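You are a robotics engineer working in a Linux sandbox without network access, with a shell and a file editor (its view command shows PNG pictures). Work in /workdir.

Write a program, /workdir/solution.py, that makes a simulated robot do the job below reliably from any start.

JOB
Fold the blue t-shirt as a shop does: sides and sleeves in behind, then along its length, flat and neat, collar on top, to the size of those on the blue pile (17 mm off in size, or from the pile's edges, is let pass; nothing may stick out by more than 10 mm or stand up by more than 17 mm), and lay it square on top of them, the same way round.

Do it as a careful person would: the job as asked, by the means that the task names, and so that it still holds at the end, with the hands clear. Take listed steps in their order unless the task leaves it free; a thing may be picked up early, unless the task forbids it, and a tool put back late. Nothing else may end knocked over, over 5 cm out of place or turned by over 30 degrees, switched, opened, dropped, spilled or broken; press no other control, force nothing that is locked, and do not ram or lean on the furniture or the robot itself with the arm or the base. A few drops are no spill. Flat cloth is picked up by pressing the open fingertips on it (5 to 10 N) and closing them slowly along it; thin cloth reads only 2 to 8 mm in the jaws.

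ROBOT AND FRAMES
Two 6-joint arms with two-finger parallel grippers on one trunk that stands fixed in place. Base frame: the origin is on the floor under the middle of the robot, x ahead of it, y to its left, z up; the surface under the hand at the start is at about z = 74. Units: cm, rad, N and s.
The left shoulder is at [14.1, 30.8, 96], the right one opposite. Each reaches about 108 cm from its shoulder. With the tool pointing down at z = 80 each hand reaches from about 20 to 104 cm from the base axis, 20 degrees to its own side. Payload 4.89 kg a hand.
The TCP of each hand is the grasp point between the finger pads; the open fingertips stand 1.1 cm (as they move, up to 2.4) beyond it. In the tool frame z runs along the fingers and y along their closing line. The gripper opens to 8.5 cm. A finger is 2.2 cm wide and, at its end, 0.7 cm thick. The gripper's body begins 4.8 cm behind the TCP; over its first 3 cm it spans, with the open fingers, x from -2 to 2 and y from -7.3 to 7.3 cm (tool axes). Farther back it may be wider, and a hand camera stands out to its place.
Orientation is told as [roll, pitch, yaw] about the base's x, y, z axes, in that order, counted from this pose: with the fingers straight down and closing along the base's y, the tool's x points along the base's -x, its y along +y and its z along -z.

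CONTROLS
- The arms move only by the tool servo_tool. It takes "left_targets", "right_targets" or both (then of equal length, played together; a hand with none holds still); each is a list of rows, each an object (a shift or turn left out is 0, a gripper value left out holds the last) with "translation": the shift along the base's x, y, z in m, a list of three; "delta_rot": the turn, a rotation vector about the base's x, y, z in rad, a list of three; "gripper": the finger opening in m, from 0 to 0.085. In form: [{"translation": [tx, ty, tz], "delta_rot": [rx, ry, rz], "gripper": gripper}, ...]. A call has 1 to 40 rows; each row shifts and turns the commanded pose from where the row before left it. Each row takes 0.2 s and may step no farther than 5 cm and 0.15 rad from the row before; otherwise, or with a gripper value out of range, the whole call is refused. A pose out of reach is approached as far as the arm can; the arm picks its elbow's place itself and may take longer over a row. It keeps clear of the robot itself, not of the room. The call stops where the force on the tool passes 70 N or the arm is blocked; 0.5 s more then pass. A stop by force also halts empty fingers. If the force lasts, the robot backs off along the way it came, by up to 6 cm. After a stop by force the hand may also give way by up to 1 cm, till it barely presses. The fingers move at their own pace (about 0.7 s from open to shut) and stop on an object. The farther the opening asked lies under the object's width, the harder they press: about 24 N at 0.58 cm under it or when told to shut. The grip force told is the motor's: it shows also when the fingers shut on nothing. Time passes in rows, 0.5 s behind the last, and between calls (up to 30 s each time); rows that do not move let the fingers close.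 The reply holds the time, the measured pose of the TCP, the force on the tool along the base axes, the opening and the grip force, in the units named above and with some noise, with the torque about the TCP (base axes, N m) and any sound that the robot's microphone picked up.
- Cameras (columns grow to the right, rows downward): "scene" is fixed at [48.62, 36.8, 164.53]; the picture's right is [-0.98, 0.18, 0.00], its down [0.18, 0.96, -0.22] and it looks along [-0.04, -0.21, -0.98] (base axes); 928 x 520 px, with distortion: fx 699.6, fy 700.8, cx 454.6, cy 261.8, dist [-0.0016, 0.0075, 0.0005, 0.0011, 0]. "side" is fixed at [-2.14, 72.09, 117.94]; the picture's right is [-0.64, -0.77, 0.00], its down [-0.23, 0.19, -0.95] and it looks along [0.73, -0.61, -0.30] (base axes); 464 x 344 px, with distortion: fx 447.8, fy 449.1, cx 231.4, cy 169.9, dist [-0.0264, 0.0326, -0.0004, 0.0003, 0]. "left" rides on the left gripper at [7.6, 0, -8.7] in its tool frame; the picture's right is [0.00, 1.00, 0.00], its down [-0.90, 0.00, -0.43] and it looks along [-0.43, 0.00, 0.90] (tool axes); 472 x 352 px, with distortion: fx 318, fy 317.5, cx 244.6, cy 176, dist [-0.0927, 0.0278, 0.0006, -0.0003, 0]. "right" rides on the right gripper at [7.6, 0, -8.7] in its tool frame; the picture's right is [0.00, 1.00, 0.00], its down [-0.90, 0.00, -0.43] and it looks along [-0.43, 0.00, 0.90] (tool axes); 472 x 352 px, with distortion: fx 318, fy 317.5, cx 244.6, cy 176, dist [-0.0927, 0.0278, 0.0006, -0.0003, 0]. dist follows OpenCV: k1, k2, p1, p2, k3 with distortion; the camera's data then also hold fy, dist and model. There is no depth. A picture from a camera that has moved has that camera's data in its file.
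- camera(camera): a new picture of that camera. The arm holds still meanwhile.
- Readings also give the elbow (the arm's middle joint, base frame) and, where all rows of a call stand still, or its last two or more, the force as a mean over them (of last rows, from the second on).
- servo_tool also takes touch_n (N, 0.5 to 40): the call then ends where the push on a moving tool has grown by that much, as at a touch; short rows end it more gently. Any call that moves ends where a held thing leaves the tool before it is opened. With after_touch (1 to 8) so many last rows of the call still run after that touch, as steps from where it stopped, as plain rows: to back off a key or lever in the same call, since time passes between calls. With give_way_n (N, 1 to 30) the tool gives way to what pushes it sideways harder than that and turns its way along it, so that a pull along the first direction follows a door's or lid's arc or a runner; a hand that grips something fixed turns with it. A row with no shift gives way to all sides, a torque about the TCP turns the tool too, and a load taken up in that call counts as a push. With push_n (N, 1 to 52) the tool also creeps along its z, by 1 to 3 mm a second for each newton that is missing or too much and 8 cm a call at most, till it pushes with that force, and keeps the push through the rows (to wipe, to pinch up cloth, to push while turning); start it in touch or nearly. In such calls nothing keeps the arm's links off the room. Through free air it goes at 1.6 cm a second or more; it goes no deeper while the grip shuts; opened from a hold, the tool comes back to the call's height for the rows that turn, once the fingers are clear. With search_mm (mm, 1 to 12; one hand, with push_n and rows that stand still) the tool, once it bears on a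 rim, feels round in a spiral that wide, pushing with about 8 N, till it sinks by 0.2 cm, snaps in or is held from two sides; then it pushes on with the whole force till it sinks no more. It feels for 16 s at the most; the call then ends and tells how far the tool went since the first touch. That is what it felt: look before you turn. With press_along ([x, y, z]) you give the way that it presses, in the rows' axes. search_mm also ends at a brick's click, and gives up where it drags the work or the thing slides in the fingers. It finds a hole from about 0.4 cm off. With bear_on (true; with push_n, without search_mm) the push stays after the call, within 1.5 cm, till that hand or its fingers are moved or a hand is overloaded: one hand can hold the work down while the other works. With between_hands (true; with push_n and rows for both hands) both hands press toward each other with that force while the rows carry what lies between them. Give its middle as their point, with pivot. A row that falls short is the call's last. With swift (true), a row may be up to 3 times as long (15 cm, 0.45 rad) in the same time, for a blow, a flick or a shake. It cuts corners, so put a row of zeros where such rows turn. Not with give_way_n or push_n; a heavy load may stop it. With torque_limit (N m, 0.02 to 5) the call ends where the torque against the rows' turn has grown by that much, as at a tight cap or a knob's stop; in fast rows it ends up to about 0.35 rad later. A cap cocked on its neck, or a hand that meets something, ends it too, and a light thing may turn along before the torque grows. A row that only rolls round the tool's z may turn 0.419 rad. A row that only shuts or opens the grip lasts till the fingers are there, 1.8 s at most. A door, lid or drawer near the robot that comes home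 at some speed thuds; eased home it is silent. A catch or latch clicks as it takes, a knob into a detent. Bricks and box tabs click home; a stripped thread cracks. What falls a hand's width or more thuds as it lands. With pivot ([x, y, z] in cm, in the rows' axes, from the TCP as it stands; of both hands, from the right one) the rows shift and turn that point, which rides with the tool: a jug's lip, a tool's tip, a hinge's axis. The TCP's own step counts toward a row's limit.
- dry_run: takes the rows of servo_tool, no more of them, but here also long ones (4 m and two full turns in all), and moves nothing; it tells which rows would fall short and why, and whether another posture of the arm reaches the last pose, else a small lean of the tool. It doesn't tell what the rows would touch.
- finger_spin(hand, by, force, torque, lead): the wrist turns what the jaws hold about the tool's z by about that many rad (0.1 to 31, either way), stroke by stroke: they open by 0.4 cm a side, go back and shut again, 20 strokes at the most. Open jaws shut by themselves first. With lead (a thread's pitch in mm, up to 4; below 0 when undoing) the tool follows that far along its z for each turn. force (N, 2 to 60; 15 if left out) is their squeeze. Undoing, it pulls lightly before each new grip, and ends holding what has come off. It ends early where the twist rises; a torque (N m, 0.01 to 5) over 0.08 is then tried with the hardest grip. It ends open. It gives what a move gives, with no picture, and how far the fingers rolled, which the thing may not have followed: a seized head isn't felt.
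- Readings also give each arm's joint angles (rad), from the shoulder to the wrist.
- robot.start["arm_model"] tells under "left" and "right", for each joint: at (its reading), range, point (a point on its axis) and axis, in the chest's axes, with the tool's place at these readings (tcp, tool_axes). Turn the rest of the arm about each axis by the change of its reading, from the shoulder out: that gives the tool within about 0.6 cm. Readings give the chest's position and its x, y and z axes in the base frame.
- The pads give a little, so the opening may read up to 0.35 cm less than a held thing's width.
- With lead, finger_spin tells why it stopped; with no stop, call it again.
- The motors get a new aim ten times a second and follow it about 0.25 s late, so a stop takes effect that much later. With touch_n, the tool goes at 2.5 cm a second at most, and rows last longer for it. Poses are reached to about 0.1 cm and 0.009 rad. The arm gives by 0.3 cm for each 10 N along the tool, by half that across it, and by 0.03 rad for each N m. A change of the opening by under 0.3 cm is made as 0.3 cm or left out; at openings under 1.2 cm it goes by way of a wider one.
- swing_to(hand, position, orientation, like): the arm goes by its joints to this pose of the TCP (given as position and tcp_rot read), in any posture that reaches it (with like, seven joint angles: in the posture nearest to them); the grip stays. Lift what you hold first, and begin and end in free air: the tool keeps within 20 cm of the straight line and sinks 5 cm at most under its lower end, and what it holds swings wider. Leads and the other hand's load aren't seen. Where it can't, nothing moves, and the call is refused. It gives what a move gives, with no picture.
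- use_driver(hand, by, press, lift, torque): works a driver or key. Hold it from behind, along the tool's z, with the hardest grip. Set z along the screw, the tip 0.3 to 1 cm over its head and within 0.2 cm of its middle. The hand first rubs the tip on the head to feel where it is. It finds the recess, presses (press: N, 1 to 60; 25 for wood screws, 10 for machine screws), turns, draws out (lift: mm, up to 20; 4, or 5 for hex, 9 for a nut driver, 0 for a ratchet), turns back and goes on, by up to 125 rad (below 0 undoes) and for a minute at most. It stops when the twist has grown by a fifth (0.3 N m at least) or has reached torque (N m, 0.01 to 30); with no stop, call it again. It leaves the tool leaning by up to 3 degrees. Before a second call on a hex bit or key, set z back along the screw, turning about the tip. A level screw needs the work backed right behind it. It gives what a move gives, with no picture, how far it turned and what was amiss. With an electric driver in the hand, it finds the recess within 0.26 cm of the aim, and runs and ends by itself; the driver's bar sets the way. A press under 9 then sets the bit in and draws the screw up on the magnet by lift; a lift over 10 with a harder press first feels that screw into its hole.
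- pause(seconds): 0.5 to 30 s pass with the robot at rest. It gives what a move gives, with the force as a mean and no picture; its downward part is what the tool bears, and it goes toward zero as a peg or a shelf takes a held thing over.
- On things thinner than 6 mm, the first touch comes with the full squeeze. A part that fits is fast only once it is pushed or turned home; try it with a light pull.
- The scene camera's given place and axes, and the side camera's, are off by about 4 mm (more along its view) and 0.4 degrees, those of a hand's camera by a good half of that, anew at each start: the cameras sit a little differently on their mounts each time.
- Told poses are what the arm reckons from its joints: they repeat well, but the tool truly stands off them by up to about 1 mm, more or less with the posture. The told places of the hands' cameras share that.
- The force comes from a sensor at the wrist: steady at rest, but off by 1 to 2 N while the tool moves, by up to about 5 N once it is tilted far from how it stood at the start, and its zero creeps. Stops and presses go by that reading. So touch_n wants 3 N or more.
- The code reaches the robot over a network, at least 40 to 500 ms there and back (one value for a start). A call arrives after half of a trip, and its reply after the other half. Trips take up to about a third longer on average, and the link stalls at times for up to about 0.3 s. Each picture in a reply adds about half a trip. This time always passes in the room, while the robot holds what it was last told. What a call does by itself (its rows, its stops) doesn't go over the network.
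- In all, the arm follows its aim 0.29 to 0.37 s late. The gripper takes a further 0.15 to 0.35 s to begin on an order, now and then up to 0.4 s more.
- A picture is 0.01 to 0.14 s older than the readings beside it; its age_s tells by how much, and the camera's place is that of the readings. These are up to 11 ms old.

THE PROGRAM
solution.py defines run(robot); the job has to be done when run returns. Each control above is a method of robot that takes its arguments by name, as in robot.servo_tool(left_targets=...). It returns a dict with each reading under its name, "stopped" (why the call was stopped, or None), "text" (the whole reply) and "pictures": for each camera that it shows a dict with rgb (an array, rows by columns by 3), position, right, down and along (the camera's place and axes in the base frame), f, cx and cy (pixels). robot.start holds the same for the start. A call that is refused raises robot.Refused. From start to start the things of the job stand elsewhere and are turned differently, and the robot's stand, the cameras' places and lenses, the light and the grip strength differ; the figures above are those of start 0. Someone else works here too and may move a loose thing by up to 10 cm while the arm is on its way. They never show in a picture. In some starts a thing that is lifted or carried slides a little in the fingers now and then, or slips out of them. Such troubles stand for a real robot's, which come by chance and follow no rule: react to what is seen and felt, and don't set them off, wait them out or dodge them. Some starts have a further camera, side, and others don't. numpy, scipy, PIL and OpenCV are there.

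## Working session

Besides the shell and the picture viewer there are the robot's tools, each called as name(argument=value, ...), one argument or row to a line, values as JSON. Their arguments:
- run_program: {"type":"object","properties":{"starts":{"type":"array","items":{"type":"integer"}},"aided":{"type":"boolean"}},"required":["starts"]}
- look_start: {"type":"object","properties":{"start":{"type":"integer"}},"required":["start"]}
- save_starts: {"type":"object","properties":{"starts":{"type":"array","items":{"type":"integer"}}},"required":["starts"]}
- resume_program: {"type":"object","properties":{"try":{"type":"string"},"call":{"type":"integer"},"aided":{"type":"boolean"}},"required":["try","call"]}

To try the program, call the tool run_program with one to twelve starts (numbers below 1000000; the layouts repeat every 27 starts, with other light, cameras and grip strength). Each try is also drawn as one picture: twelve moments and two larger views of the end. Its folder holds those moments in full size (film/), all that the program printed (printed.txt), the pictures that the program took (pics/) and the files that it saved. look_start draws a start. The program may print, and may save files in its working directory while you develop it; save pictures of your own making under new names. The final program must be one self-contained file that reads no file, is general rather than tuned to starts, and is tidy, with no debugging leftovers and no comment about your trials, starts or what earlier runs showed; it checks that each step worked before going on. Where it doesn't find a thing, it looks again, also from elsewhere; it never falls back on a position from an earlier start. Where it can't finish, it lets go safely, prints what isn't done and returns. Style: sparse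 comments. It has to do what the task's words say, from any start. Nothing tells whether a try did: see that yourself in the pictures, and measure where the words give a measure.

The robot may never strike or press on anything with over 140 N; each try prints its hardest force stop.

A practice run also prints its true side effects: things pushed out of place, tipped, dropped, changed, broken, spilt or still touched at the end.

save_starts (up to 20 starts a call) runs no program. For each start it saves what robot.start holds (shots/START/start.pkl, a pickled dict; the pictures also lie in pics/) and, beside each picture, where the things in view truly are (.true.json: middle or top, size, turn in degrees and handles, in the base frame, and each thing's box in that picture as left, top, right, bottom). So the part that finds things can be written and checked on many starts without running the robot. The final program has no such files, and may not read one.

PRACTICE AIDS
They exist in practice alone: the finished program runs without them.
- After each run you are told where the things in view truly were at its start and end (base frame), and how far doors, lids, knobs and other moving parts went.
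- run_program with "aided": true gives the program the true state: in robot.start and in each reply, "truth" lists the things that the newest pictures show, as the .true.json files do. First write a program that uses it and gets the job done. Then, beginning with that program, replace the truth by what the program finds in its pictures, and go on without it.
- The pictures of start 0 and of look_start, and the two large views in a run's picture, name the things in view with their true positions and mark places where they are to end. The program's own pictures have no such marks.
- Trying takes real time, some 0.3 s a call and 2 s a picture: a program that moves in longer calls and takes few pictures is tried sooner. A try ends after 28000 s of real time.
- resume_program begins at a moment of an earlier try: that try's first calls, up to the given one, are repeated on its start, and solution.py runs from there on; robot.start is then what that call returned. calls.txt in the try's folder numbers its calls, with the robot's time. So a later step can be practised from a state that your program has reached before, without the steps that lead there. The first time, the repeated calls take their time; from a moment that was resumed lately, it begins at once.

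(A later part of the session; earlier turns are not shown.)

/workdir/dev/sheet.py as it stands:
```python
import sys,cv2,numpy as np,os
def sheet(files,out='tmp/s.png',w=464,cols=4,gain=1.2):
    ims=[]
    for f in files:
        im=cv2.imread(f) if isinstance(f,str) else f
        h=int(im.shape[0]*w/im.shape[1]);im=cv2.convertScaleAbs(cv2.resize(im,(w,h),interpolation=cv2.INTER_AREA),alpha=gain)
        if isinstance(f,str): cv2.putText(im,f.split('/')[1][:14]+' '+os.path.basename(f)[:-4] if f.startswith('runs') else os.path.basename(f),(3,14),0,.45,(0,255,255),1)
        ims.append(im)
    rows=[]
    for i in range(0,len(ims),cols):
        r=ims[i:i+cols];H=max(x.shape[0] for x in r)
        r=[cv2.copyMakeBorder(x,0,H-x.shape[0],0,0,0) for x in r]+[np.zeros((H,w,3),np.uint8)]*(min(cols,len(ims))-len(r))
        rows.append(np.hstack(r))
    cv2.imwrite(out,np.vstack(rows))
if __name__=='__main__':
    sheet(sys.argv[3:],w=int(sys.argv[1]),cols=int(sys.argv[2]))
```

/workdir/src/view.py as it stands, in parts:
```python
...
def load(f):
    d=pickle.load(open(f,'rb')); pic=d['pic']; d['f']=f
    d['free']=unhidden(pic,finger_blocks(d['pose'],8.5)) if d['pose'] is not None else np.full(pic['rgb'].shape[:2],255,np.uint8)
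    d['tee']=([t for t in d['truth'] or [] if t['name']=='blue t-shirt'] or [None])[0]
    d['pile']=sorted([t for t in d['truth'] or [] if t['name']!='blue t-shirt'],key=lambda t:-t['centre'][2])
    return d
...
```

```bash
cd /workdir; ls runs | tr '\n' ' '; echo; grep -l "push_n" runs/*/log.txt | tr '\n' ' ' | cut -c1-1500; echo; grep -h -B1 -A1 "push_n" runs/00[5-9]*/log.txt | cut -c1-330 | head -40
```

```text
002_start1 004_start4 005_start13 005_start17 005_start21 005_start26 005_start4 005_start6 006_start0 006_start1 006_start13 006_start15 006_start17 006_start19 006_start2 006_start21 006_start3 006_start4 006_start6 006_start9 007_start4 008_start4 009_start4 010_start4 011_start4 012_start4 013_start4 014_start0 014_start1 014_start13 014_start15 014_start2 014_start22 014_start23 014_start3 014_start4 014_start6 014_start8 014_start9 015_start0 015_start11 015_start13 015_start15 015_start2 015_start23 015_start25 015_start3 015_start4 015_start6 015_start8 015_start9 016_start54 016_start56 016_start57 016_start58 016_start60 016_start62 016_start63 016_start65 016_start67 016_start69 016_start77 016_start79 
runs/006_start0/log.txt runs/006_start2/log.txt runs/006_start4/log.txt runs/006_start6/log.txt runs/009_start4/log.txt runs/010_start4/log.txt runs/011_start4/log.txt runs/012_start4/log.txt runs/013_start4/log.txt runs/014_start0/log.txt runs/014_start1/log.txt runs/014_start13/log.txt runs/014_start22/log.txt runs/014_start3/log.txt runs/014_start6/log.txt runs/014_start8/log.txt runs/014_start9/log.txt runs/015_start0/log.txt runs/015_start13/log.txt runs/015_start2/log.txt runs/015_start23/log.txt runs/015_start25/log.txt runs/015_start3/log.txt runs/015_start4/log.txt runs/015_start6/log.txt runs/015_start8/log.txt runs/015_start9/log.txt runs/016_start54/log.txt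 runs/016_start57/log.txt runs/016_start60/log.txt runs/016_start63/log.txt runs/016_start65/log.txt runs/016_start77/log.txt runs/016_start79/log.txt 

[  30] #4 t=9.6 n=3  ('l', [54.97, 46.82, 76.8], 4.07, [-0.3, -0.3, 2.1]) ('r', [73.26, 29.75, 77.03], 4.0, [-0.2, -0.1, -0.3])
[ 261] #5 t=18.7 n=10 {'push_n': 7.0, 'press_along': [0, 0, -1]} ('l', [54.99, 46.84, 76.8], 0.63, [-0.7, -0.8, 7.0]) ('r', [73.23, 29.74, 76.93], 0.63, [-1.7, 0.2, 7.3])
[ 324] #6 t=22.6 n=15  ('l', [49.91, 12.53, 116.76], 0.3, [-0.5, 0.2, -0.7]) ('r', [49.91, -12.57, 116.51], 0.3, [0.4, 0.4, 0.0])
--
[ 465] #14 t=41.7 n=3  ('l', [44.88, 1.27, 76.71], 4.03, [-0.4, -0.4, 0.1]) ('r', [53.3, -17.72, 76.77], 4.03, [0.1, -0.1, 0.2])
[ 595] #15 t=50.8 n=10 {'push_n': 7.0, 'press_along': [0, 0, -1]} ('l', [44.91, 1.28, 76.68], 0.78, [0.8, 0.0, 7.0]) ('r', [53.39, -17.68, 76.6], 0.3, [0.9, -0.5, 7.0])
[ 595] way -1 False True
--
[  55] #4 t=9.4 n=3  ('l', [80.08, 6.85, 76.81], 4.0, [0.8, -0.6, 0.5]) ('r', [88.44, -17.22, 76.76], 4.04, [-0.3, -0.1, 1.3])
[ 270] #5 t=18.0 n=10 {'push_n': 7.0, 'press_along': [0, 0, -1]} ('l', [80.2, 6.82, 76.76], 0.52, [2.0, -0.6, 7.0]) ('r', [88.47, -17.12, 76.76], 0.28, [0.4, 1.0, 7.2])
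[ 345] #6 t=22.1 n=13  ('l', [49.95, 6.62, 116.52], 0.44, [1.0, -0.5, 0.3]) ('r', [50.05, -18.61, 116.59], 0.28, [0.0, 0.3, -0.1])
--
[ 520] #14 t=42.7 n=3  ('l', [58.37, -3.07, 76.75], 4.0, [0.7, -0.7, 0.9]) ('r', [68.3, -23.01, 76.78], 4.0, [-0.2, 0.0, -0.1])
[ 656] #15 t=51.9 n=10 {'push_n': 7.0, 'press_along': [0, 0, -1]} ('l', [58.42, -3.12, 76.61], 0.28, [-0.9, 0.4, 8.8]) ('r', [68.33, -23.02, 76.61], 0.56, [-0.1, 0.9, 6.4])
[ 656] way -1 False True
--
[  38] #4 t=8.2 n=3  ('l', [59.45, 22.62, 76.8], 3.99, [0.9, -0.4, 3.6]) ('r', [71.98, 0.9, 76.82], 3.99, [0.2, -0.4, 1.5])
[ 159] #5 t=12.3 n=10 {'push_n': 7.0, 'press_along': [0, 0, -1]} ('l', [59.47, 22.65, 76.83], 0.23, [0.6, 0.6, 6.6]) ('r', [71.99, 1.01, 76.78], 0.26, [-0.2, -0.7, 6.1])
[ 253] #6 t=15.7 n=11  ('l', [49.96, 12.49, 116.7], 0.23, [0.5, -0.3, -0.7]) ('r', [49.88, -12.59, 116.66], 0.26, [0.6, -0.6, -0.5])
--
[ 416] #14 t=36.0 n=3  ('l', [42.15, 4.83, 76.78], 3.99, [-0.1, -0.1, 0.4]) ('r', [53.71, -18.41, 76.76], 3.99, [0.2, -0.8, 0.4])
[ 555] #15 t=45.0 n=10 {'push_n': 7.0, 'press_along': [0, 0, -1]} ('l', [42.15, 4.81, 76.66], 0.33, [0.4, -0.3, 7.5]) ('r', [53.76, -18.4, 76.56], 0.76, [1.2, 0.0, 7.1])
[ 555] way -1 False True
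--
[  29] #4 t=8.4 n=3  ('l', [62.05, 6.13, 76.78], 4.03, [-0.4, -0.5, 1.2]) ('r', [69.38, -17.74, 76.8], 4.03, [0.3, 0.2, 2.6])
[ 261] #5 t=18.2 n=10 {'push_n': 7.0, 'press_along': [0, 0, -1]} ('l', [62.09, 6.07, 76.73], 0.72, [0.6, -1.4, 6.8]) ('r', [69.43, -17.69, 76.93], 0.36, [-0.5, 1.2, 7.1])
[ 304] #6 t=20.7 n=9  ('l', [69.95, 1.47, 116.55], 0.31, [-0.3, -0.4, -0.4]) ('r', [69.9, -23.57, 116.74], 0.31, [-0.5, 0.4, -0.7])
--
[ 456] #14 t=39.2 n=3  ('l', [78.07, -9.43, 76.76], 4.01, [-0.3, -0.4, 0.5]) ('r', [64.19, -25.99, 76.77], 4.01, [-1.0, -0.4, 2.4])
[ 614] #15 t=47.8 n=10 {'push_n': 7.0, 'press_along': [0, 0, -1]} ('l', [78.11, -9.46, 76.64], 0.43, [-1.1, 0.7, 7.0]) ('r', [64.23, -25.97, 76.85], 0.89, [-1.3, 0.6, 7.1])
[ 614] way -1 True False
--
[  24] #3 t=125.5 n=6 {'touch_n': 3} ('l', [73.75, -0.48, 76.01], 8.51, [0.1, -0.4, 2.2]) stopped in row 5 (left hand): the force on the tool changed by as much as was asked; the commanded pose now lies on the row's line, as far along as the tool got
[  62] #4 t=129.6 n=16 {'push_n': 4.0} ('l', [91.19, 25.61, 75.97], 8.51, [-0.7, -1.8, 4.5])
[  71] #5 t=130.9 n=2  ('l', [91.22, 25.6, 82.77], 8.51, [0.4, -0.2, -0.4])
```

```bash
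cd /workdir; cat src/mock.py; cat tmp/a1.py; cat tmp/a2.py; cat tmp/a5.py; cat src/stereo.py; cat tmp/ed.py
```

```text
import pickle,json,glob,sys,os,time,numpy as np,cv2
from scipy.spatial.transform import Rotation as Rot
sys.path.insert(0,'/workdir')
import solution as S
EDGE={0:29,1:39,2:54,3:24,4:39,5:34,6:34,7:29,8:29,9:19,10:29,11:34,12:24,13:49,14:19,15:24,16:19,17:34,18:39,19:34,20:34,21:34,22:29,23:39,24:34,25:24,26:44}
HALF=[(15.4,0),(16,24.8),(16.5,25.2),(20,24.7),(23.2,33),(15,37.8),(8.3,40),(5.5,41.4),(3.9,42.7),(0,42)]
FLAT=np.array(HALF+[(-u,v) for u,v in HALF[::-1]])
_d=pickle.load(open('/workdir/runs/006_start4/p002.pkl','rb'))
_P=S.Plan(_d['pic'],S.unhidden(_d['pic'],S.finger_blocks(_d['pose'],8.5)),(63.6,10.2),74.8)
HEAP=min(_P.patches(),key=lambda p:S.norm(p.middle-(63.6,10.2))).outline[::4]-(63.6,10.2)
class Mock:
    mock=1
    class Refused(Exception): pass
    def __init__(s,n):
        s.n=n; s.start=pickle.load(open(f'/workdir/shots/{n}/start.pkl','rb'))
        T={}
        for f in glob.glob(f'/workdir/shots/{n}/pics/*.true.json'):
            for t in json.load(open(f))['things']: T[(t['name'],tuple(t['centre']))]=t
        truth=list(T.values()); s.r=dict(s.start); s.rig=S.Rig(s); s.t=0; s.warn=[]
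        s.pose={h:s.rig.pose(h) for h in S.HANDS}; s.open={h:8.5 for h in S.HANDS}
        t=[t for t in truth if t['name']=='blue t-shirt'][0]
        s.box=S.Box(t['centre'][:2],(1,0)); s.poly=HEAP[:,::-1]; s.motif=None; s.z=74.8
        pile=[t for t in truth if t['name']!='blue t-shirt'] or [dict(centre=[57,76,79],yaw=-80)]
        t=max(pile,key=lambda t:t['centre'][2]); s.pile=S.Box(t['centre'][:2],S.heading(np.radians(t['yaw']+90)),18.3,22.1,80.2)
        s.rig.pile=S.Box(s.pile.middle,s.pile.along,18.9,22.9,80.2); s.rig.wall=EDGE[n%27]+70
        s.pics=dict(s.start['pictures']); s.calls=0; s.minclear=99; s.stage=''
    def reply(s):
        r=dict(s.r); r['stopped']=None; r['text']=''; r['time']=s.t; r['pictures']={}
        for h in S.HANDS:
            r[h+'_position']=np.round(s.pose[h][0],2).tolist(); r[h+'_tcp_rot']=Rot.from_matrix(s.pose[h][1]@S.DOWN).as_euler('xyz').tolist(); r[h+'_opening']=max(s.open[h],0.5)
        return r
    def servo_tool(s,left_targets=None,right_targets=None,**o):
        s.calls+=1
        rows={h:t for h,t in zip(S.HANDS,(left_targets,right_targets)) if t}
        n=len(next(iter(rows.values()))); assert 1<=n<=40 and all(len(x)==n for x in rows.values())
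        if 'touch_n' in o and len(rows)==2: n=min(n,6)
        bad=False
        for i in range(n):
            for h,t in rows.items():
                d=np.array(t[i].get('translation',[0,0,0]))*100; w=np.array(t[i].get('delta_rot',[0,0,0]),float)
                assert np.linalg.norm(d)<=5 and np.linalg.norm(w)<=.15,(d,w)
                if 'gripper' in t[i]: assert 0<=t[i]['gripper']<=0.085; s.open[h]=t[i]['gripper']*100
                s.pose[h]=(s.pose[h][0]+d,Rot.from_rotvec(w).as_matrix()@s.pose[h][1])
            B=[s.rig.balls(h,s.pose[h]) for h in S.HANDS]
            c=-100 if any(b is None for b in B) else S.gap(*B)
            if c>-50: s.minclear=min(s.minclear,c)
            if c<0 and not bad:
                bad=True; s.warn.append((s.stage,s.calls,i,round(float(c),1),[(h[0],np.round(s.pose[h][0]).tolist(),np.round(s.pose[h][1][:,2],2).tolist(),'reach' if s.rig.arm[h].balls(*s.pose[h]) is None else '') for h,b in zip(S.HANDS,B) if c>-50 or b is None]))
            s.t+=.2
            if 'touch_n' in o and len(rows)==1 and all(s.pose[h][0][2]-S.tip_length(s.open[h])<75 for h in rows): 
                r=s.reply(); r['stopped']='touch'; return r
        s.t+=.8
        return s.reply()
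    def camera(s,camera):
        s.calls+=1; s.t+=.4
        pic=dict(s.pics[camera])
        p,R=s.pose[camera]; A=R@S.CAMERA_AXES; pic.update(position=p+R@S.CAMERA_AT,right=A[:,0],down=A[:,1],along=A[:,2])
        im=np.full(pic['rgb'].shape,60,np.uint8)
        def fill(P,z,col):
            P=np.vstack([np.linspace(a,b,12 if len(P)<30 else 2) for a,b in zip(P,np.roll(P,-1,0))]); uv=S.project(pic,np.c_[P,np.full(len(P),z)])
            uv=uv[uv[:,0]>-9000]
            if len(uv): cv2.fillPoly(im,[(uv*16).astype(np.int32)],col,cv2.LINE_AA,4)
        e=EDGE[s.n%27]
        for y in range(-150,130,20):
            for x in range(0,80,20): fill(np.array([[e+x,y],[e+x+20.3,y],[e+x+20.3,y+20.3],[e+x,y+20.3]],float),74,(150,148,135))
        disc=lambda c: np.array([c+3.2*S.heading(a) for a in np.arange(0,6.28,.5)])
        for z in (74.5,76.5,79.2): fill(s.pile.corners(-.2*(z<79)),z,(45,85,150))
        fill(disc(s.pile.place(0,-3.2)),79.5,(230,170,40))
        fill(s.box.place(s.poly[:,:1],s.poly[:,1:]),s.z,(45,85,150))
        if s.motif is not None: fill(disc(s.box.place(*s.motif)),s.z+1,(230,170,40))
        pic['rgb']=im; r=s.reply(); r['pictures']={camera:pic}; return r
def after(name,fn):
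    old=getattr(S.Folder,name)
    def new(f,*a,**k):
        m=f.rig.robot; prev=m.stage; m.stage=name; r=old(f,*a,**k); m.stage=prev
        if fn: fn(f,m,*a,**k)
        return r
    setattr(S.Folder,name,new)
def lay(f,m,way,*a,**k):
    m.z=74.4
    if way>0: m.box=S.Box(f.spot+[7,-6],S.heading(.45)); m.poly=FLAT*[.92,1]
    else: m.box=S.Box(f.spot,(1,0.01)); m.poly=FLAT.copy()
    m.folds=0
def stroke(f,m,*a,**k):
    m.folds+=1
    if m.folds<3:
        m.poly=np.vstack([np.linspace(a,b,6) for a,b in zip(m.poly,np.roll(m.poly,-1,0))]); s=3-2*m.folds; m.poly[:,0]=s*np.minimum(s*m.poly[:,0],9.1)
    elif m.folds==3 and S.MODE=='L2':
        m.box=S.Box(m.box.place(0,31.5),m.box.along); m.poly=S.Box((0,0),(1,0),18.5,22.6).corners()[:,::-1]; m.z=75.4
    elif m.folds==4:
        m.box=S.Box(np.mean([m.pose[h][0][:2] for h in S.HANDS],0)+14*m.box.along,-m.box.along); m.motif=(0,-3)
    else:
        m.box=S.Box(m.box.place(0,8.5),-m.box.along); m.poly=S.Box((0,0),(1,0),18.5,22.6).corners()[:,::-1]; m.motif=(0,-3); m.z=75.4
def slide(f,m,box,path,turn=0,**k):
    m.box=S.Box(m.box.middle+path[-1]-box.middle,S.heading(S.bearing(m.box.along)+turn)); m.slides=getattr(m,'slides',0)+1
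def release(f,m,ways,*a,**k):
    if next(iter(ways.values()))[-2][0][2]>82 and len(ways)==1: m.box=m.pile; m.z=81.6
after('hang_and_lay',lay); after('stroke',stroke); after('slide',slide); after('release',release)
for n in ('grasp','look'): after(n,None)
if __name__=='__main__':
    for n in map(int,sys.argv[1:]):
        os.makedirs(f'/workdir/tmp/mock/{n}',exist_ok=True); os.chdir(f'/workdir/tmp/mock/{n}'); open('log.txt','w')
        m=Mock(n); t0=time.time()
        try: S.run(m)
        except Exception as e:
            import traceback; traceback.print_exc(limit=-3)
        print(n,'t=%.0f'%m.t,'calls',m.calls,'cpu %.0f'%(time.time()-t0),'clear %.1f'%m.minclear,'slides',getattr(m,'slides',0),*m.warn,flush=True)
import sys; sys.path.insert(0,'/workdir/src')
from view import *
run=sys.argv[1]; S=list(map(int,sys.argv[2:])); rows=[]; w=190
for s in S:
    D,by=stage_pics(f'{run}_start{s}'); z=np.zeros((w,w,3),np.uint8)
    T=lambda tag:[d for d in D if d.get('tag')==tag]
    row=[draw(by('fold_sides')[-1],23,w=w,marks=False) if by('fold_sides') else z,heat_of(relief_of(D,'fold_sides'),w)]
    for tag,zz in (('fold_length',75.5),('turn_over',75.5),('line_up',75.5),('check',81.7)):
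        row+=[draw(T(tag)[0],15,zz,w=w,marks=False) if T(tag) else z,heat_of(relief_of(D,tag),w)]
    rows.append(row)
for k in range(0,len(rows),7): grid(rows[k:k+7],w,f'/workdir/tmp/s{k//7+1}.png')
import sys,re; 
for s in sys.argv[2:]:
    L=open(f'/workdir/runs/{sys.argv[1]}_start{s}/log.txt').read().split('\n'); out=[]
    for i,l in enumerate(L):
        if ' changed ' in l:
            try:
                g=[re.findall(r"\('([lr])', \[[^\]]*\], ([-\d.]+), \[[^,]*, [^,]*, ([^\]]*)\]",L[i+k]) for k in (1,2,3)]
                out.append(' '.join(f"{h}:{a[2]}/{b[2]}N {b[1]}>{c[1]}" for h,a,b,c in [(x[0][0],*x) for x in zip(*g)]))
            except Exception as e: out.append('?')
    print(s,' | '.join(out))
import sys; sys.path.insert(0,'/workdir/src')
from view import *
rows=[]; w=300
for run in sys.argv[1:]:
    D=allpics(run); row=[]
    for tag in ('fold_length','line_up','check'):
        R=relief_of(D,tag)
        if R is None: row+=[np.zeros((w,w,3),np.uint8)]*2; continue
        z=np.where(R['m'],R['z'],0); i=np.unravel_index(ndi.median_filter(z,3).argmax(),z.shape)
        v=heat(R['z'],R['sc'],0,'%s med %.1f max %.1f T %.1f'%(run[-3:],np.median(z[R['m']]),z[i],R['top']),lo=1.2,hi=4.2,w=w,mask=R['m'])
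        cv2.circle(v,(int(i[1]*w/z.shape[1]),int(i[0]*w/z.shape[0])),5,(255,255,255),1)
        g=np.ascontiguousarray(R['rgb'][...,::-1]); g=cv2.resize(cv2.convertScaleAbs(g,alpha=150/np.median(g[R['m']][:,0])*1.3),(w,w))
        row+=[g,v]
    rows.append(row)
grid(rows,w,'/workdir/tmp/s1.png')
def relief(views, box, levels, margin=2.5, cell=0.15, window=0.55):
    """Height map over box from several (picture, free) views: (u, v, z, score)."""
    u, v = np.meshgrid(np.arange(box.width / 2 + margin, -box.width / 2 - margin, -cell), np.arange(box.length / 2 + margin, -box.length / 2 - margin, -cell))
    xy = box.place(u[..., None], v[..., None])
    grains = []
    for pic, free in views:
        g = np.log(pic["rgb"].astype(np.float32).sum(2) + 10)
        g = cv2.GaussianBlur(g, (0, 0), 0.8) - cv2.GaussianBlur(g, (0, 0), 3.5)
        g /= np.sqrt(cv2.GaussianBlur(g * g, (0, 0), 2.5) + 1e-5)
        grains.append(g * (free > 0))
    score = []
    for z in levels:
        W = []
        for (pic, _), g in zip(views, grains):
            a, b = project(pic, np.dstack([xy, np.full(u.shape, z)])).astype(np.float32).transpose(2, 0, 1)
            W.append(cv2.remap(g, a, b, cv2.INTER_LINEAR))
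        W = np.array(W)
        s, q = W.sum(0) ** 2, (W * W).sum(0)
        blur = lambda x: cv2.GaussianBlur(x, (0, 0), window / cell)
        score.append(blur(s - q) / (blur(q) * (len(W) - 1) + 1e-3))
    score = np.array(score)
    total = np.zeros_like(score)
    dz = abs(np.subtract.outer(levels, levels))
    for axis in (1, 2):
        for flip in (1, -1):
            S = np.moveaxis(score, axis, 0)[::flip]; T = np.moveaxis(total, axis, 0)[::flip]
            run = np.zeros_like(S[0])
            for i in range(len(S)):
                m = run.max(0)
                near = run.copy(); near[1:] = np.maximum(near[1:], run[:-1] - 0.15); near[:-1] = np.maximum(near[:-1], run[1:] - 0.15)
                run = S[i] + np.maximum(near, m - 2.5) - m
                T[i] += run
    k = total.argmax(0)
    return u, v, levels[k], np.take_along_axis(score, k[None], 0)[0]
class Ed:
    def __init__(s,p): s.p='/workdir/src/'+p; s.s=open(s.p).read()
    def rep(s,a,b,all=False):
        assert a in s.s,a
        s.s=s.s.replace(a,b) if all else s.s.replace(a,b,1)
    def between(s,a,b,new):
        i=s.s.index(a); j=s.s.index(b,i); s.s=s.s[:i]+new+s.s[j:]
    def __enter__(s): return s
    def __exit__(s,t,*a):
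        if t is None: open(s.p,'w').write(s.s)
```

```bash
cd /workdir; cat src/view.py; for s in 54 57 60 63 65 77 79; do echo == $s; grep -v "^\[....\] #" runs/016_start$s/log.txt | grep -E "pile|package|layout|halved|strip" | cut -c1-200; done; python3 - <<'E'
import pickle,glob
for s in (57,65,79):
    f=sorted(glob.glob(f'runs/016_start{s}/p*.pkl'))[-4]
    d=pickle.load(open(f,'rb'))
    for t in d['truth'] or []: print(s,{k:v for k,v in t.items() if k!='box'})
E
```

```text
import sys,glob,pickle,os
sys.path.insert(0,'/workdir/dev')
exec(open('/workdir/src/a_rig.py').read()+open('/workdir/src/b_sight.py').read())
from sheet import sheet
def load(f):
    d=pickle.load(open(f,'rb')); pic=d['pic']; d['f']=f
    d['free']=unhidden(pic,finger_blocks(d['pose'],8.5)) if d['pose'] is not None else np.full(pic['rgb'].shape[:2],255,np.uint8)
    d['tee']=([t for t in d['truth'] or [] if t['name']=='blue t-shirt'] or [None])[0]
    d['pile']=sorted([t for t in d['truth'] or [] if t['name']!='blue t-shirt'],key=lambda t:-t['centre'][2])
    return d
def pics(run,*names,last=None):
    D=[load(f) for f in sorted(glob.glob(f'/workdir/runs/{run}/p[0-9]*.pkl'))]
    return [d for d in D if 'unmoved' not in d['by'] and any(n in d['by'] for n in names) and (last is None or last in d['by'])]
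def axis_point(pic,z=74.4):
    return (pic['position']+pic['along']*(z-pic['position'][2])/pic['along'][2])[:2]
def plan_of(d,half=30,z=74.4,cell=0.2,mid=None):
    if mid is None:
        mid=axis_point(d['pic'],z)-[5,0]
        B=Plan(d['pic'],d['free'],mid,z).patches()
        if B: mid=min(B,key=lambda b:norm(b.middle-mid)).middle
    return Plan(d['pic'],d['free'],mid,z,half=half,cell=cell)
def patch_of(d,z=74.4):
    P=plan_of(d,40,z); return min(P.patches(),key=lambda b:norm(b.middle-P.xy[200,200]))
def px(P,xy):
    i=(np.asarray(xy)[...,:2]-P.origin)/P.cell; n=P.rgb.shape[0]
    return np.round(np.stack([n-1-i[...,1],n-1-i[...,0]],-1)).astype(np.int32)
def label(d): return d['f'].split('/')[-2].replace('start','s')+' '+d['f'].split('/')[-1][1:4]+(' %.1f'%d['tee']['top_z'] if d['tee'] else '')
def draw(d,half=30,z=74.4,marks=True,mid=None,w=300):
    P=plan_of(d,half,z,2*half/w,mid)
    v=np.ascontiguousarray(P.rgb[::-1,::-1,::-1]); v=cv2.convertScaleAbs(v,alpha=190/np.percentile(v,85))
    if d['tee'] and marks:
        for c,col in zip(d['tee']['own_corners']+[d['tee']['neck']],[(0,0,255),(0,255,0),(255,0,255),(0,255,255),(255,255,255)]): cv2.circle(v,tuple(px(P,c).tolist()),2,col,-1)
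    cv2.putText(v,label(d),(3,14),0,.5,(0,0,0),2)
    return v
def raw(d):
    v=np.ascontiguousarray(d['pic']['rgb'][...,::-1]); v=cv2.convertScaleAbs(v,alpha=190/np.percentile(v,85)); cv2.putText(v,label(d),(3,14),0,.5,(0,255,255),2); return v
def grid(rows,w,out='/workdir/tmp/s.png'):
    n=max(map(len,rows)); blank=np.zeros_like(rows[0][0])
    sheet([x for r in rows for x in r+[blank]*(n-len(r))],out=out,w=w,cols=n,gain=1)
exec(open('/workdir/src/stereo.py').read())
def heat(z,score,base,txt='',lo=0,hi=4.5,w=240,mask=None):
    v=cv2.applyColorMap(np.uint8(np.clip((z-base-lo)/(hi-lo),0,1)*255),cv2.COLORMAP_TURBO); v[score<0.12]//=3
    if mask is not None: v[~mask]//=3
    v=cv2.resize(v,(w,w),interpolation=cv2.INTER_NEAREST); cv2.putText(v,txt,(3,14),0,.45,(255,255,255),1); return v
def allpics(run):
    return [load(f) for f in sorted(glob.glob(f'/workdir/runs/{run}/p[0-9]*.pkl'))]
def stage_pics(run):
    D=allpics(run); plain=[d for d in D if not d.get('tag') and 'unmoved' not in d['by']]
    by=lambda n:[d for d in plain if n in d['by'] and 'measure_pile' not in d['by']]
    return D,by
def relief_of(D,tag,n=-1):
    V=[d for d in D if d.get('tag')==tag]
    if not V: return None
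    groups=[[V[0]]]
    for d in V[1:]:
        if int(d['f'][-7:-4])-int(groups[-1][-1]['f'][-7:-4])>3: groups.append([])
        groups[-1].append(d)
    V=groups[n]; f=V[0]['f'][:-4]+'.rel'
    if os.path.exists(f): return pickle.load(open(f,'rb'))
    base=80.2 if tag=='check' else 74.0
    d=V[0]; P=plan_of(d,30,base+1.5); p=min(P.patches(),key=lambda b:norm(b.middle-P.xy[150,150]))
    if p.motif is not None: b=p.box(p.middle-p.motif)
    else: b=Box(axis_point(d['pic'],76)-[3.7,0],AHEAD)
    size=b.width,b.length; b.width=b.length=23
    u,v,z,sc=relief([(x['pic'],x['free']) for x in V],b,np.arange(base-1.5,base+6.5,.1),cell=.15,window=.45)
    pts=np.dstack([b.place(u[...,None],v[...,None]),z]); uv=project(d['pic'],pts).astype(np.float32)
    rgb=cv2.remap(d['pic']['rgb'],uv[...,0],uv[...,1],cv2.INTER_LINEAR)
    eye=P.eye; flat=eye[:2]+(pts[...,:2]-eye[:2])*((P.z-eye[2])/(z-eye[2]))[...,None]
    m=(P.sample(ndi.binary_erosion(p.mask,iterations=2),flat)>.5)&(z>base+.2)
    R=dict(u=u,v=v,z=z-base,sc=sc,m=m,rgb=rgb,top=d['tee']['top_z']-base if d['tee'] else 0,box=b,size=size,d=d['f'])
    pickle.dump({k:x for k,x in R.items() if k!='box'},open(f,'wb')); return R
def heat_of(R,w=240):
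    if R is None: return np.zeros((w,w,3),np.uint8)
    z=R['z'][R['m']]
    return heat(R['z'],R['sc'],0,'med %.1f p99 %.1f T %.1f'%(np.median(z),np.percentile(z,99),R['top']),w=w,mask=R['m'])
== 54
[   1] layout 8 ('L1', 1.6, 4.2, 2.4, 0, 0.35, (0, 1), 5.5)
[  18] pile [51.39, 78.13] 6.59 18.16 22.22 79.94 [0.36, -4.15]
[1575] strip [56.0, 0.63] 2.51 16.43 42.68
[1865] halved [42.55, 0.26] 2.26 17.42 20.99
[1885] package [42.06, 0.23] -177.9 17.22 21.76 [0.29, -3.57] 0.92
[2166] pile [51.4, 78.11] 6.45 18.15 22.24 79.94 [0.35, -4.15]
[2172] package [49.93, 15.12] 7.17 17.35 21.76 [0.3, -3.52] 0.89
[2349] package [81.63, 81.23] 7.42 17.34 21.56 [0.43, -3.2] 0.9
[2501] package [50.91, 78.67] 10.37 17.6 22.92 [0.24, -4.19] 0.87
[2501] on pile [0.61, -0.42] 3.92 [0.14, -1.42]
== 57
[   0] layout 22 ('L2', 1.0, 3.5, 2.4, 2.6, 0.35, (0, 1), 5.5)
[  17] pile [56.79, 65.71] -23.55 18.37 22.45 80.57 [0.36, -4.18]
[1376] strip [56.4, 0.28] 1.02 17.61 44.02
[1574] halved [66.34, 0.45] 0.78 18.2 23.67
[1890] package [52.64, -1.42] 174.81 17.89 20.59 [-1.15, -3.73] 0.86
[2173] pile [56.77, 65.74] -23.56 18.39 22.46 80.57 [0.36, -4.17]
[2179] package [60.14, 11.92] -25.44 18.18 21.23 [-1.5, -3.82] 0.85
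[2328] package [84.98, 53.54] -22.67 18.72 20.82 [-1.09, -3.26] 0.87
[2480] package [55.89, 65.1] -29.87 18.53 21.57 [-1.5, -4.1] 0.86
[2480] on pile [-0.94, -0.55] -6.3 [-0.89, -1.52]
== 60
[   0] layout 17 ('L2', 1.0, 3.5, 2.4, 2.6, 0.35, (0, 1), 5.5)
[  18] pile [59.32, 34.99] -16.95 18.23 22.28 80.43 [0.34, -4.15]
[1427] strip [61.26, -5.38] 4.31 17.47 43.71
[1695] halved [71.4, -4.72] 3.5 17.84 22.76
[1981] package [56.28, -5.79] -178.76 18.21 20.48 [-1.02, -5.5] 0.9
[2223] pile [59.29, 35.03] -16.84 18.23 22.32 80.43 [0.34, -4.17]
[2227] package [68.41, 3.92] -19.18 18.1 20.52 [-0.86, -5.27] 0.92
[2362] package [88.46, 26.01] -16.55 18.14 20.99 [-0.92, -5.16] 0.9
[2505] package [59.76, 34.22] -21.24 17.9 22.46 [-1.03, -7.01] 0.91
[2505] on pile [-0.64, 0.68] -4.4 [-0.21, -1.22]
== 63
[   0] layout 22 ('L2', 1.0, 3.5, 2.4, 2.6, 0.35, (0, 1), 5.5)
[  24] pile [47.89, 84.15] -2.66 18.23 22.37 79.91 [0.36, -4.23]
[1565] strip [55.95, -0.53] 1.39 17.41 43.25
[1780] halved [66.09, -0.25] 3.06 17.84 22.63
[2076] package [51.74, -2.09] 176.38 18.65 20.7 [-1.06, -3.75] 0.89
[2309] pile [47.84, 84.15] -2.58 18.13 22.31 79.91 [0.38, -4.2]
[2316] package [55.84, 13.26] -3.19 18.45 20.65 [-1.03, -3.68] 0.91
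[2466] package [77.87, 82.86] -2.31 18.43 20.55 [-0.84, -3.13] 0.91
[2630] package [46.84, 83.55] -9.09 17.87 22.52 [-1.38, -3.42] 0.88
[2630] on pile [-0.65, -0.97] -6.5 [-0.79, -1.4]
== 65
[   0] layout 20 ('L2', 1.0, 3.5, 2.4, 2.6, 0.35, (0, 1), 5.5)
[  18] pile [52.09, 73.54] -13.24 18.29 22.41 80.86 [0.38, -4.21]
[1905] strip [60.37, -0.19] -2.31 17.93 43.44
[2144] halved [70.36, -0.74] -0.57 19.2 23.11
[2362] package [54.07, -1.4] 175.58 20.37 19.39 [0.52, -5.05] 0.88
[2522] pile [52.05, 73.56] -13.34 18.25 22.32 80.86 [0.35, -4.14]
[2529] package [59.86, 13.31] -19.52 19.75 19.5 [0.38, -5.47] 0.89
[2669] package [81.52, 66.51] -10.69 19.72 19.64 [0.6, -5.46] 0.87
[2824] package [52.59, 73.13] -14.97 18.08 23.51 [0.35, -6.84] 0.91
[2824] on pile [-0.29, 0.62] -1.63 [-0.35, -0.74]
== 77
[   0] layout 23 ('L1h', 1.0, 4.2, 2.8, 0, 0.35, (1,), 9)
[  21] pile [62.87, 55.53] 30.23 18.22 22.27 80.5 [0.34, -4.15]
[1365] strip [64.92, 0.49] -2.87 17.23 43.38
[1664] halved [51.16, 0.85] -4.28 18.05 21.28
[1683] package [50.56, 0.9] 175.99 18.05 22.17 [0.01, -3.28] 0.93
[1976] pile [62.87, 55.53] 30.12 18.28 22.29 80.5 [0.35, -4.14]
[1980] package [59.63, 13.3] 28.91 17.88 22.29 [0.1, -3.2] 0.93
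[2140] package [76.31, 31.84] 29.88 17.97 22.17 [0.03, -3.07] 0.93
[2316] package [64.81, 51.37] -60.91 19.59 26.44 [-2.94, -4.88] 0.78
[2316] on pile [-4.57, -0.41] -91.04 [0.33, -0.2]
== 79
[   0] layout 3 ('L1', 1.0, 3.5, 2.0, 0, 0.35, (1,), 8)
[  16] pile [48.93, 72.43] -24.84 18.32 22.39 80.06 [0.37, -4.23]
[1435] strip [55.61, 0.05] 1.14 17.01 43.28
[1715] halved [41.7, -0.76] -1.15 18.81 22.02
[1734] package [41.17, -0.76] -179.94 18.8 22.4 [-1.65, -3.02] 0.93
[1973] pile [48.88, 72.49] -24.88 18.31 22.29 80.06 [0.35, -4.18]
[1979] package [39.43, 14.92] -24.26 18.91 22.43 [-1.57, -3.04] 0.93
[2153] package [37.09, 47.46] -25.17 18.99 22.27 [-1.55, -2.96] 0.93
[2332] package [49.61, 72.24] -16.88 19.62 22.32 [-0.82, -2.75] 0.91
[2332] on pile [0.09, 0.77] 8.0 [0.44, 1.12]
57 {'name': 'blue t-shirt', 'centre': [55.4, 65.6, 81.7], 'corners': [[43.6, 63.2, 82.2], [57.8, 51.5, 79.7], [69.1, 67.7, 80.6], [52.6, 77.0, 82.0]], 'top_z': 84.4, 'own_corners': [[65.7, 63.1, 80.9], [58.5, 61.4, 81.0], [57.3, 64.7, 81.9], [58.9, 61.3, 81.2]], 'lies_open': 0.26, 'neck': [63.3, 58.0, 80.4]}
57 {'name': 'folded blue t-shirt', 'centre': [56.2, 66.3, 79.2], 'size': [18.9, 22.9, 2.1], 'yaw': -116.0, 'tilt': 0, 'foot_top_z': [78.2, 80.2]}
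57 {'name': 'folded blue t-shirt', 'centre': [57.0, 65.5, 77.1], 'size': [18.9, 22.9, 2.1], 'yaw': -114.0, 'tilt': 0, 'foot_top_z': [75.8, 78.3]}
57 {'name': 'folded blue t-shirt', 'centre': [57.7, 65.9, 75.0], 'size': [18.9, 22.9, 2.1], 'yaw': -117.0, 'tilt': 0, 'foot_top_z': [73.8, 76.2]}
65 {'name': 'blue t-shirt', 'centre': [53.4, 72.4, 81.7], 'corners': [[42.7, 66.4, 81.5], [63.1, 62.5, 78.8], [66.3, 77.4, 78.6], [47.1, 83.2, 81.1]], 'top_z': 86.4, 'own_corners': [[64.2, 71.5, 79.4], [63.1, 66.7, 79.7], [55.0, 66.6, 81.1], [57.1, 75.5, 82.5]], 'lies_open': 0.26, 'neck': [60.0, 71.7, 82.9]}
65 {'name': 'folded blue t-shirt', 'centre': [51.2, 73.7, 79.2], 'size': [18.9, 22.9, 2.1], 'yaw': -105.0, 'tilt': 0, 'foot_top_z': [78.2, 80.2]}
65 {'name': 'folded blue t-shirt', 'centre': [52.2, 72.2, 77.1], 'size': [18.9, 22.9, 2.1], 'yaw': -104.0, 'tilt': 0, 'foot_top_z': [75.8, 78.3]}
65 {'name': 'folded blue t-shirt', 'centre': [52.9, 72.8, 75.0], 'size': [18.9, 22.9, 2.1], 'yaw': -106.0, 'tilt': 0, 'foot_top_z': [73.8, 76.2]}
79 {'name': 'blue t-shirt', 'centre': [48.9, 72.0, 81.5], 'corners': [[37.1, 66.3, 81.4], [56.9, 59.9, 81.3], [61.7, 77.5, 80.7], [43.2, 82.6, 81.8]], 'top_z': 84.1, 'own_corners': [[56.1, 71.2, 81.8], [55.5, 67.6, 81.0], [48.8, 64.6, 81.2], [54.1, 74.0, 81.1]], 'lies_open': 0.29, 'neck': [59.7, 66.9, 80.3]}
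79 {'name': 'folded blue t-shirt', 'centre': [49.5, 72.5, 79.2], 'size': [18.9, 22.9, 2.1], 'yaw': -116.0, 'tilt': 0, 'foot_top_z': [78.2, 80.2]}
79 {'name': 'folded blue t-shirt', 'centre': [49.3, 72.1, 77.1], 'size': [18.9, 22.9, 2.1], 'yaw': -115.0, 'tilt': 0, 'foot_top_z': [75.8, 78.3]}
79 {'name': 'folded blue t-shirt', 'centre': [50.0, 72.4, 75.0], 'size': [18.9, 22.9, 2.1], 'yaw': -118.0, 'tilt': 0, 'foot_top_z': [73.8, 76.2]}
```

```bash
cd /workdir; cat tmp/a3.py; python3 tmp/a3.py 016 58 67 56 62 69 65; for s in 58 67 56; do echo == $s; grep -v "^\[....\] #" runs/016_start$s/log.txt | cut -c1-160; done
```

```text
import sys; sys.path.insert(0,'/workdir/src')
from view import *
run=sys.argv[1]; S=list(map(int,sys.argv[2:])); rows=[]; w=200
for s in S:
    D,by=stage_pics(f'{run}_start{s}')
    rows.append([draw(d,31,w=w) for d in by('spread')][:9])
for k in range(0,len(rows),6): grid(rows[k:k+6],w,f'/workdir/tmp/s{k//6+1}.png')
== 58
[   0] layout 4 ('L2', 1.0, 2.7, 2.0, 2.2, 0.35, (1,), 6.5)
[   6] survey [[0.23, 38.8], [0.3, 39.2]] [([58.0, 9.0], 126, False, False, 0.74), ([68.0, 47.0], 391, True, True, 0.95), ([63.0, 5.0], 169, False, False, 0.71)
[  19] pile [67.97, 47.57] -0.54 18.1 22.2 80.01 [0.35, -4.17]
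[  19] edge, spot 39.2 [42.9, 0.0]
[  24] spread 0 333.44 [] None
[  31] changed 0.05 2095
[ 532] span 28.18
[ 716] spread 1 1199.32 [0.91, 0.82, 0.79] None
[ 716] flat? 29.89 42.17 [0.82, 0.87, 0.91, 0.99, 0.94, 0.87] [18.32, 20.97] 1199.32
[ 723] changed 0.02 2151
[1003] span 29.36
[1231] spread 2 1242.28 [0.89, 0.86, 0.83] None
[1231] flat? 30.8 38.56 [0.82, 0.85, 0.88, 0.88, 0.89, 0.85] [22.29, 20.88] 1242.28
[1237] changed 0.03 2142
[1300] spread 3 1196.2 [0.91, 0.84, 0.82] None
[1300] flat? 31.31 36.74 [0.77, 0.81, 0.85, 0.85, 0.85, 0.79] [21.22, 22.44] 1196.2
[1305] changed 0.08 2154
[1412] span 30.33
[1602] spread 4 1143.44 [0.86, 0.86, 0.81] None
[1602] flat? 33.42 38.58 [0.75, 0.9, 0.9, 0.84, 0.77, 0.73] [18.32, 16.81] 1143.44
[1610] changed 0.02 2159
[1884] span 27.99
[2085] spread 5 1240.56 [0.88, 0.81, 0.75] None
[2085] flat? 30.59 40.16 [0.85, 0.89, 0.89, 0.92, 0.89, 0.84] [20.57, 24.1] 1240.56
[2094] changed 0.03 2159
[2328] span 28.08
[2425] spread 6 1266.92 [0.87, 0.85, 0.77] None
[2425] flat? 30.91 39.84 [0.86, 0.89, 0.94, 0.91, 0.92, 0.87] [21.32, 19.0] 1266.92
[2433] changed 0.02 2143
[2523] span 28.18
[2641] spread 7 1268.8 [0.86, 0.85, 0.78] None
[2648] changed 0.03 2154
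[2737] span 28.81
== 67
[   0] layout 17 ('L2', 1.0, 3.5, 2.4, 2.6, 0.35, (0, 1), 5.5)
[   7] survey [[0.15, 48.8], [0.3, 48.8]] [([71.0, 34.0], 325, False, True, 0.87), ([74.0, -1.0], 259, False, False, 0.72)]
[  20] pile [71.94, 32.98] -19.44 18.29 22.42 80.09 [0.35, -4.21]
[  20] edge, spot 48.8 [51.3, -8.38]
[  26] spread 0 337.92 [] None
[  32] changed 0.04 2105
[ 540] span 27.3
[ 707] spread 1 1198.28 [0.93, 0.82, 0.81] None
[ 707] flat? 29.32 42.11 [0.82, 0.87, 0.92, 0.99, 0.93, 0.88] [19.47, 20.7] 1198.28
[ 713] changed 0.03 2137
[1178] trouble the shirt slipped from the fingers or the arm was stopped
[1188] spread 2 270.64 [] None
[1198] changed 0.03 2159
[1376] span 38.86
[1457] spread 3 737.12 [0.76, 0.72] [89.96, -12.01]
[1468] changed 0.05 2128
[1744] span 33.7
[1883] spread 4 983.8 [0.92, 0.92, 0.8] None
[1883] flat? 34.03 34.08 [0.74, 0.64, 0.65, 0.67, 0.68, 0.68] [16.16, 16.28] 983.8
[1890] changed 0.05 2151
[2130] span 37.76
[2246] spread 5 1076.44 [0.93, 0.82, 0.82] None
[2246] flat? 29.97 37.61 [0.88, 0.86, 0.83, 0.81, 0.8, 0.78] [20.8, 15.99] 1076.44
[2253] changed 0.04 2138
[2344] span 30.1
[2408] spread 6 1393.56 [0.96, 0.79, 0.78] None
[2408] flat? 31.25 42.55 [0.94, 0.99, 0.98, 0.97, 0.93, 0.91] [23.68, 23.72] 1393.56
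[2416] changed 0.1 1804
[2499] span 29.35
[2571] spread 7 1304.0 [0.97, 0.8] None
[2571] flat? 31.4 42.12 [0.93, 0.98, 0.96, 0.97, 0.94, 0.9] [18.02, 18.98] 1304.0
[2577] changed 0.03 2151
[2695] span 29.21
== 56
[   0] layout 17 ('L2', 1.0, 3.5, 2.4, 2.6, 0.35, (0, 1), 5.5)
[   7] survey [[0.18, 54.4], [0.3, 54.4]] [([76.0, -5.0], 182, False, False, 0.68)]
[  16] survey [[0.18, 54.4], [0.3, 54.4], [0.0, 62.4], [0.0, 62.8]] [([76.0, -5.0], 182, False, False, 0.68), ([91.0, 40.0], 389, True, True, 0.93), ([80.0, -7.
[  32] pile [91.08, 39.97] 7.62 18.19 22.44 80.32 [0.3, -3.91]
[  32] edge, spot 54.4 [56.9, 0.0]
[  39] spread 0 337.92 [] None
[  46] changed 0.02 2109
[ 577] span 27.07
[ 800] spread 1 1204.0 [0.92, 0.81, 0.81] None
[ 800] flat? 29.92 42.24 [0.84, 0.9, 0.96, 0.99, 0.94, 0.84] [18.91, 21.24] 1204.0
[ 808] changed 0.02 2159
[1130] span 31.37
[1231] trouble the shirt slipped from the fingers or the arm was stopped
[1238] spread 2 492.28 [0.33] None
[1246] changed 0.06 2377
[1420] span 47.05
[1614] spread 3 940.72 [0.77, 0.76, 0.76] None
[1621] changed 0.02 2377
[1850] span 21.18
[2045] spread 4 1054.88 [0.81, 0.78, 0.76] None
[2054] changed 0.05 2127
[2196] span 20.98
[2334] spread 5 1022.6 [0.83, 0.82, 0.76] None
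[2341] changed 0.02 2153
[2476] span 21.93
[2581] spread 6 1080.4 [0.8, 0.79, 0.78] [73.68, -5.68]
[2588] changed 0.03 2250
[2771] span 23.3
[2865] spread 7 997.12 [0.82, 0.81, 0.79] None
[2871] changed 0.02 2128
[3000] span 36.68
```

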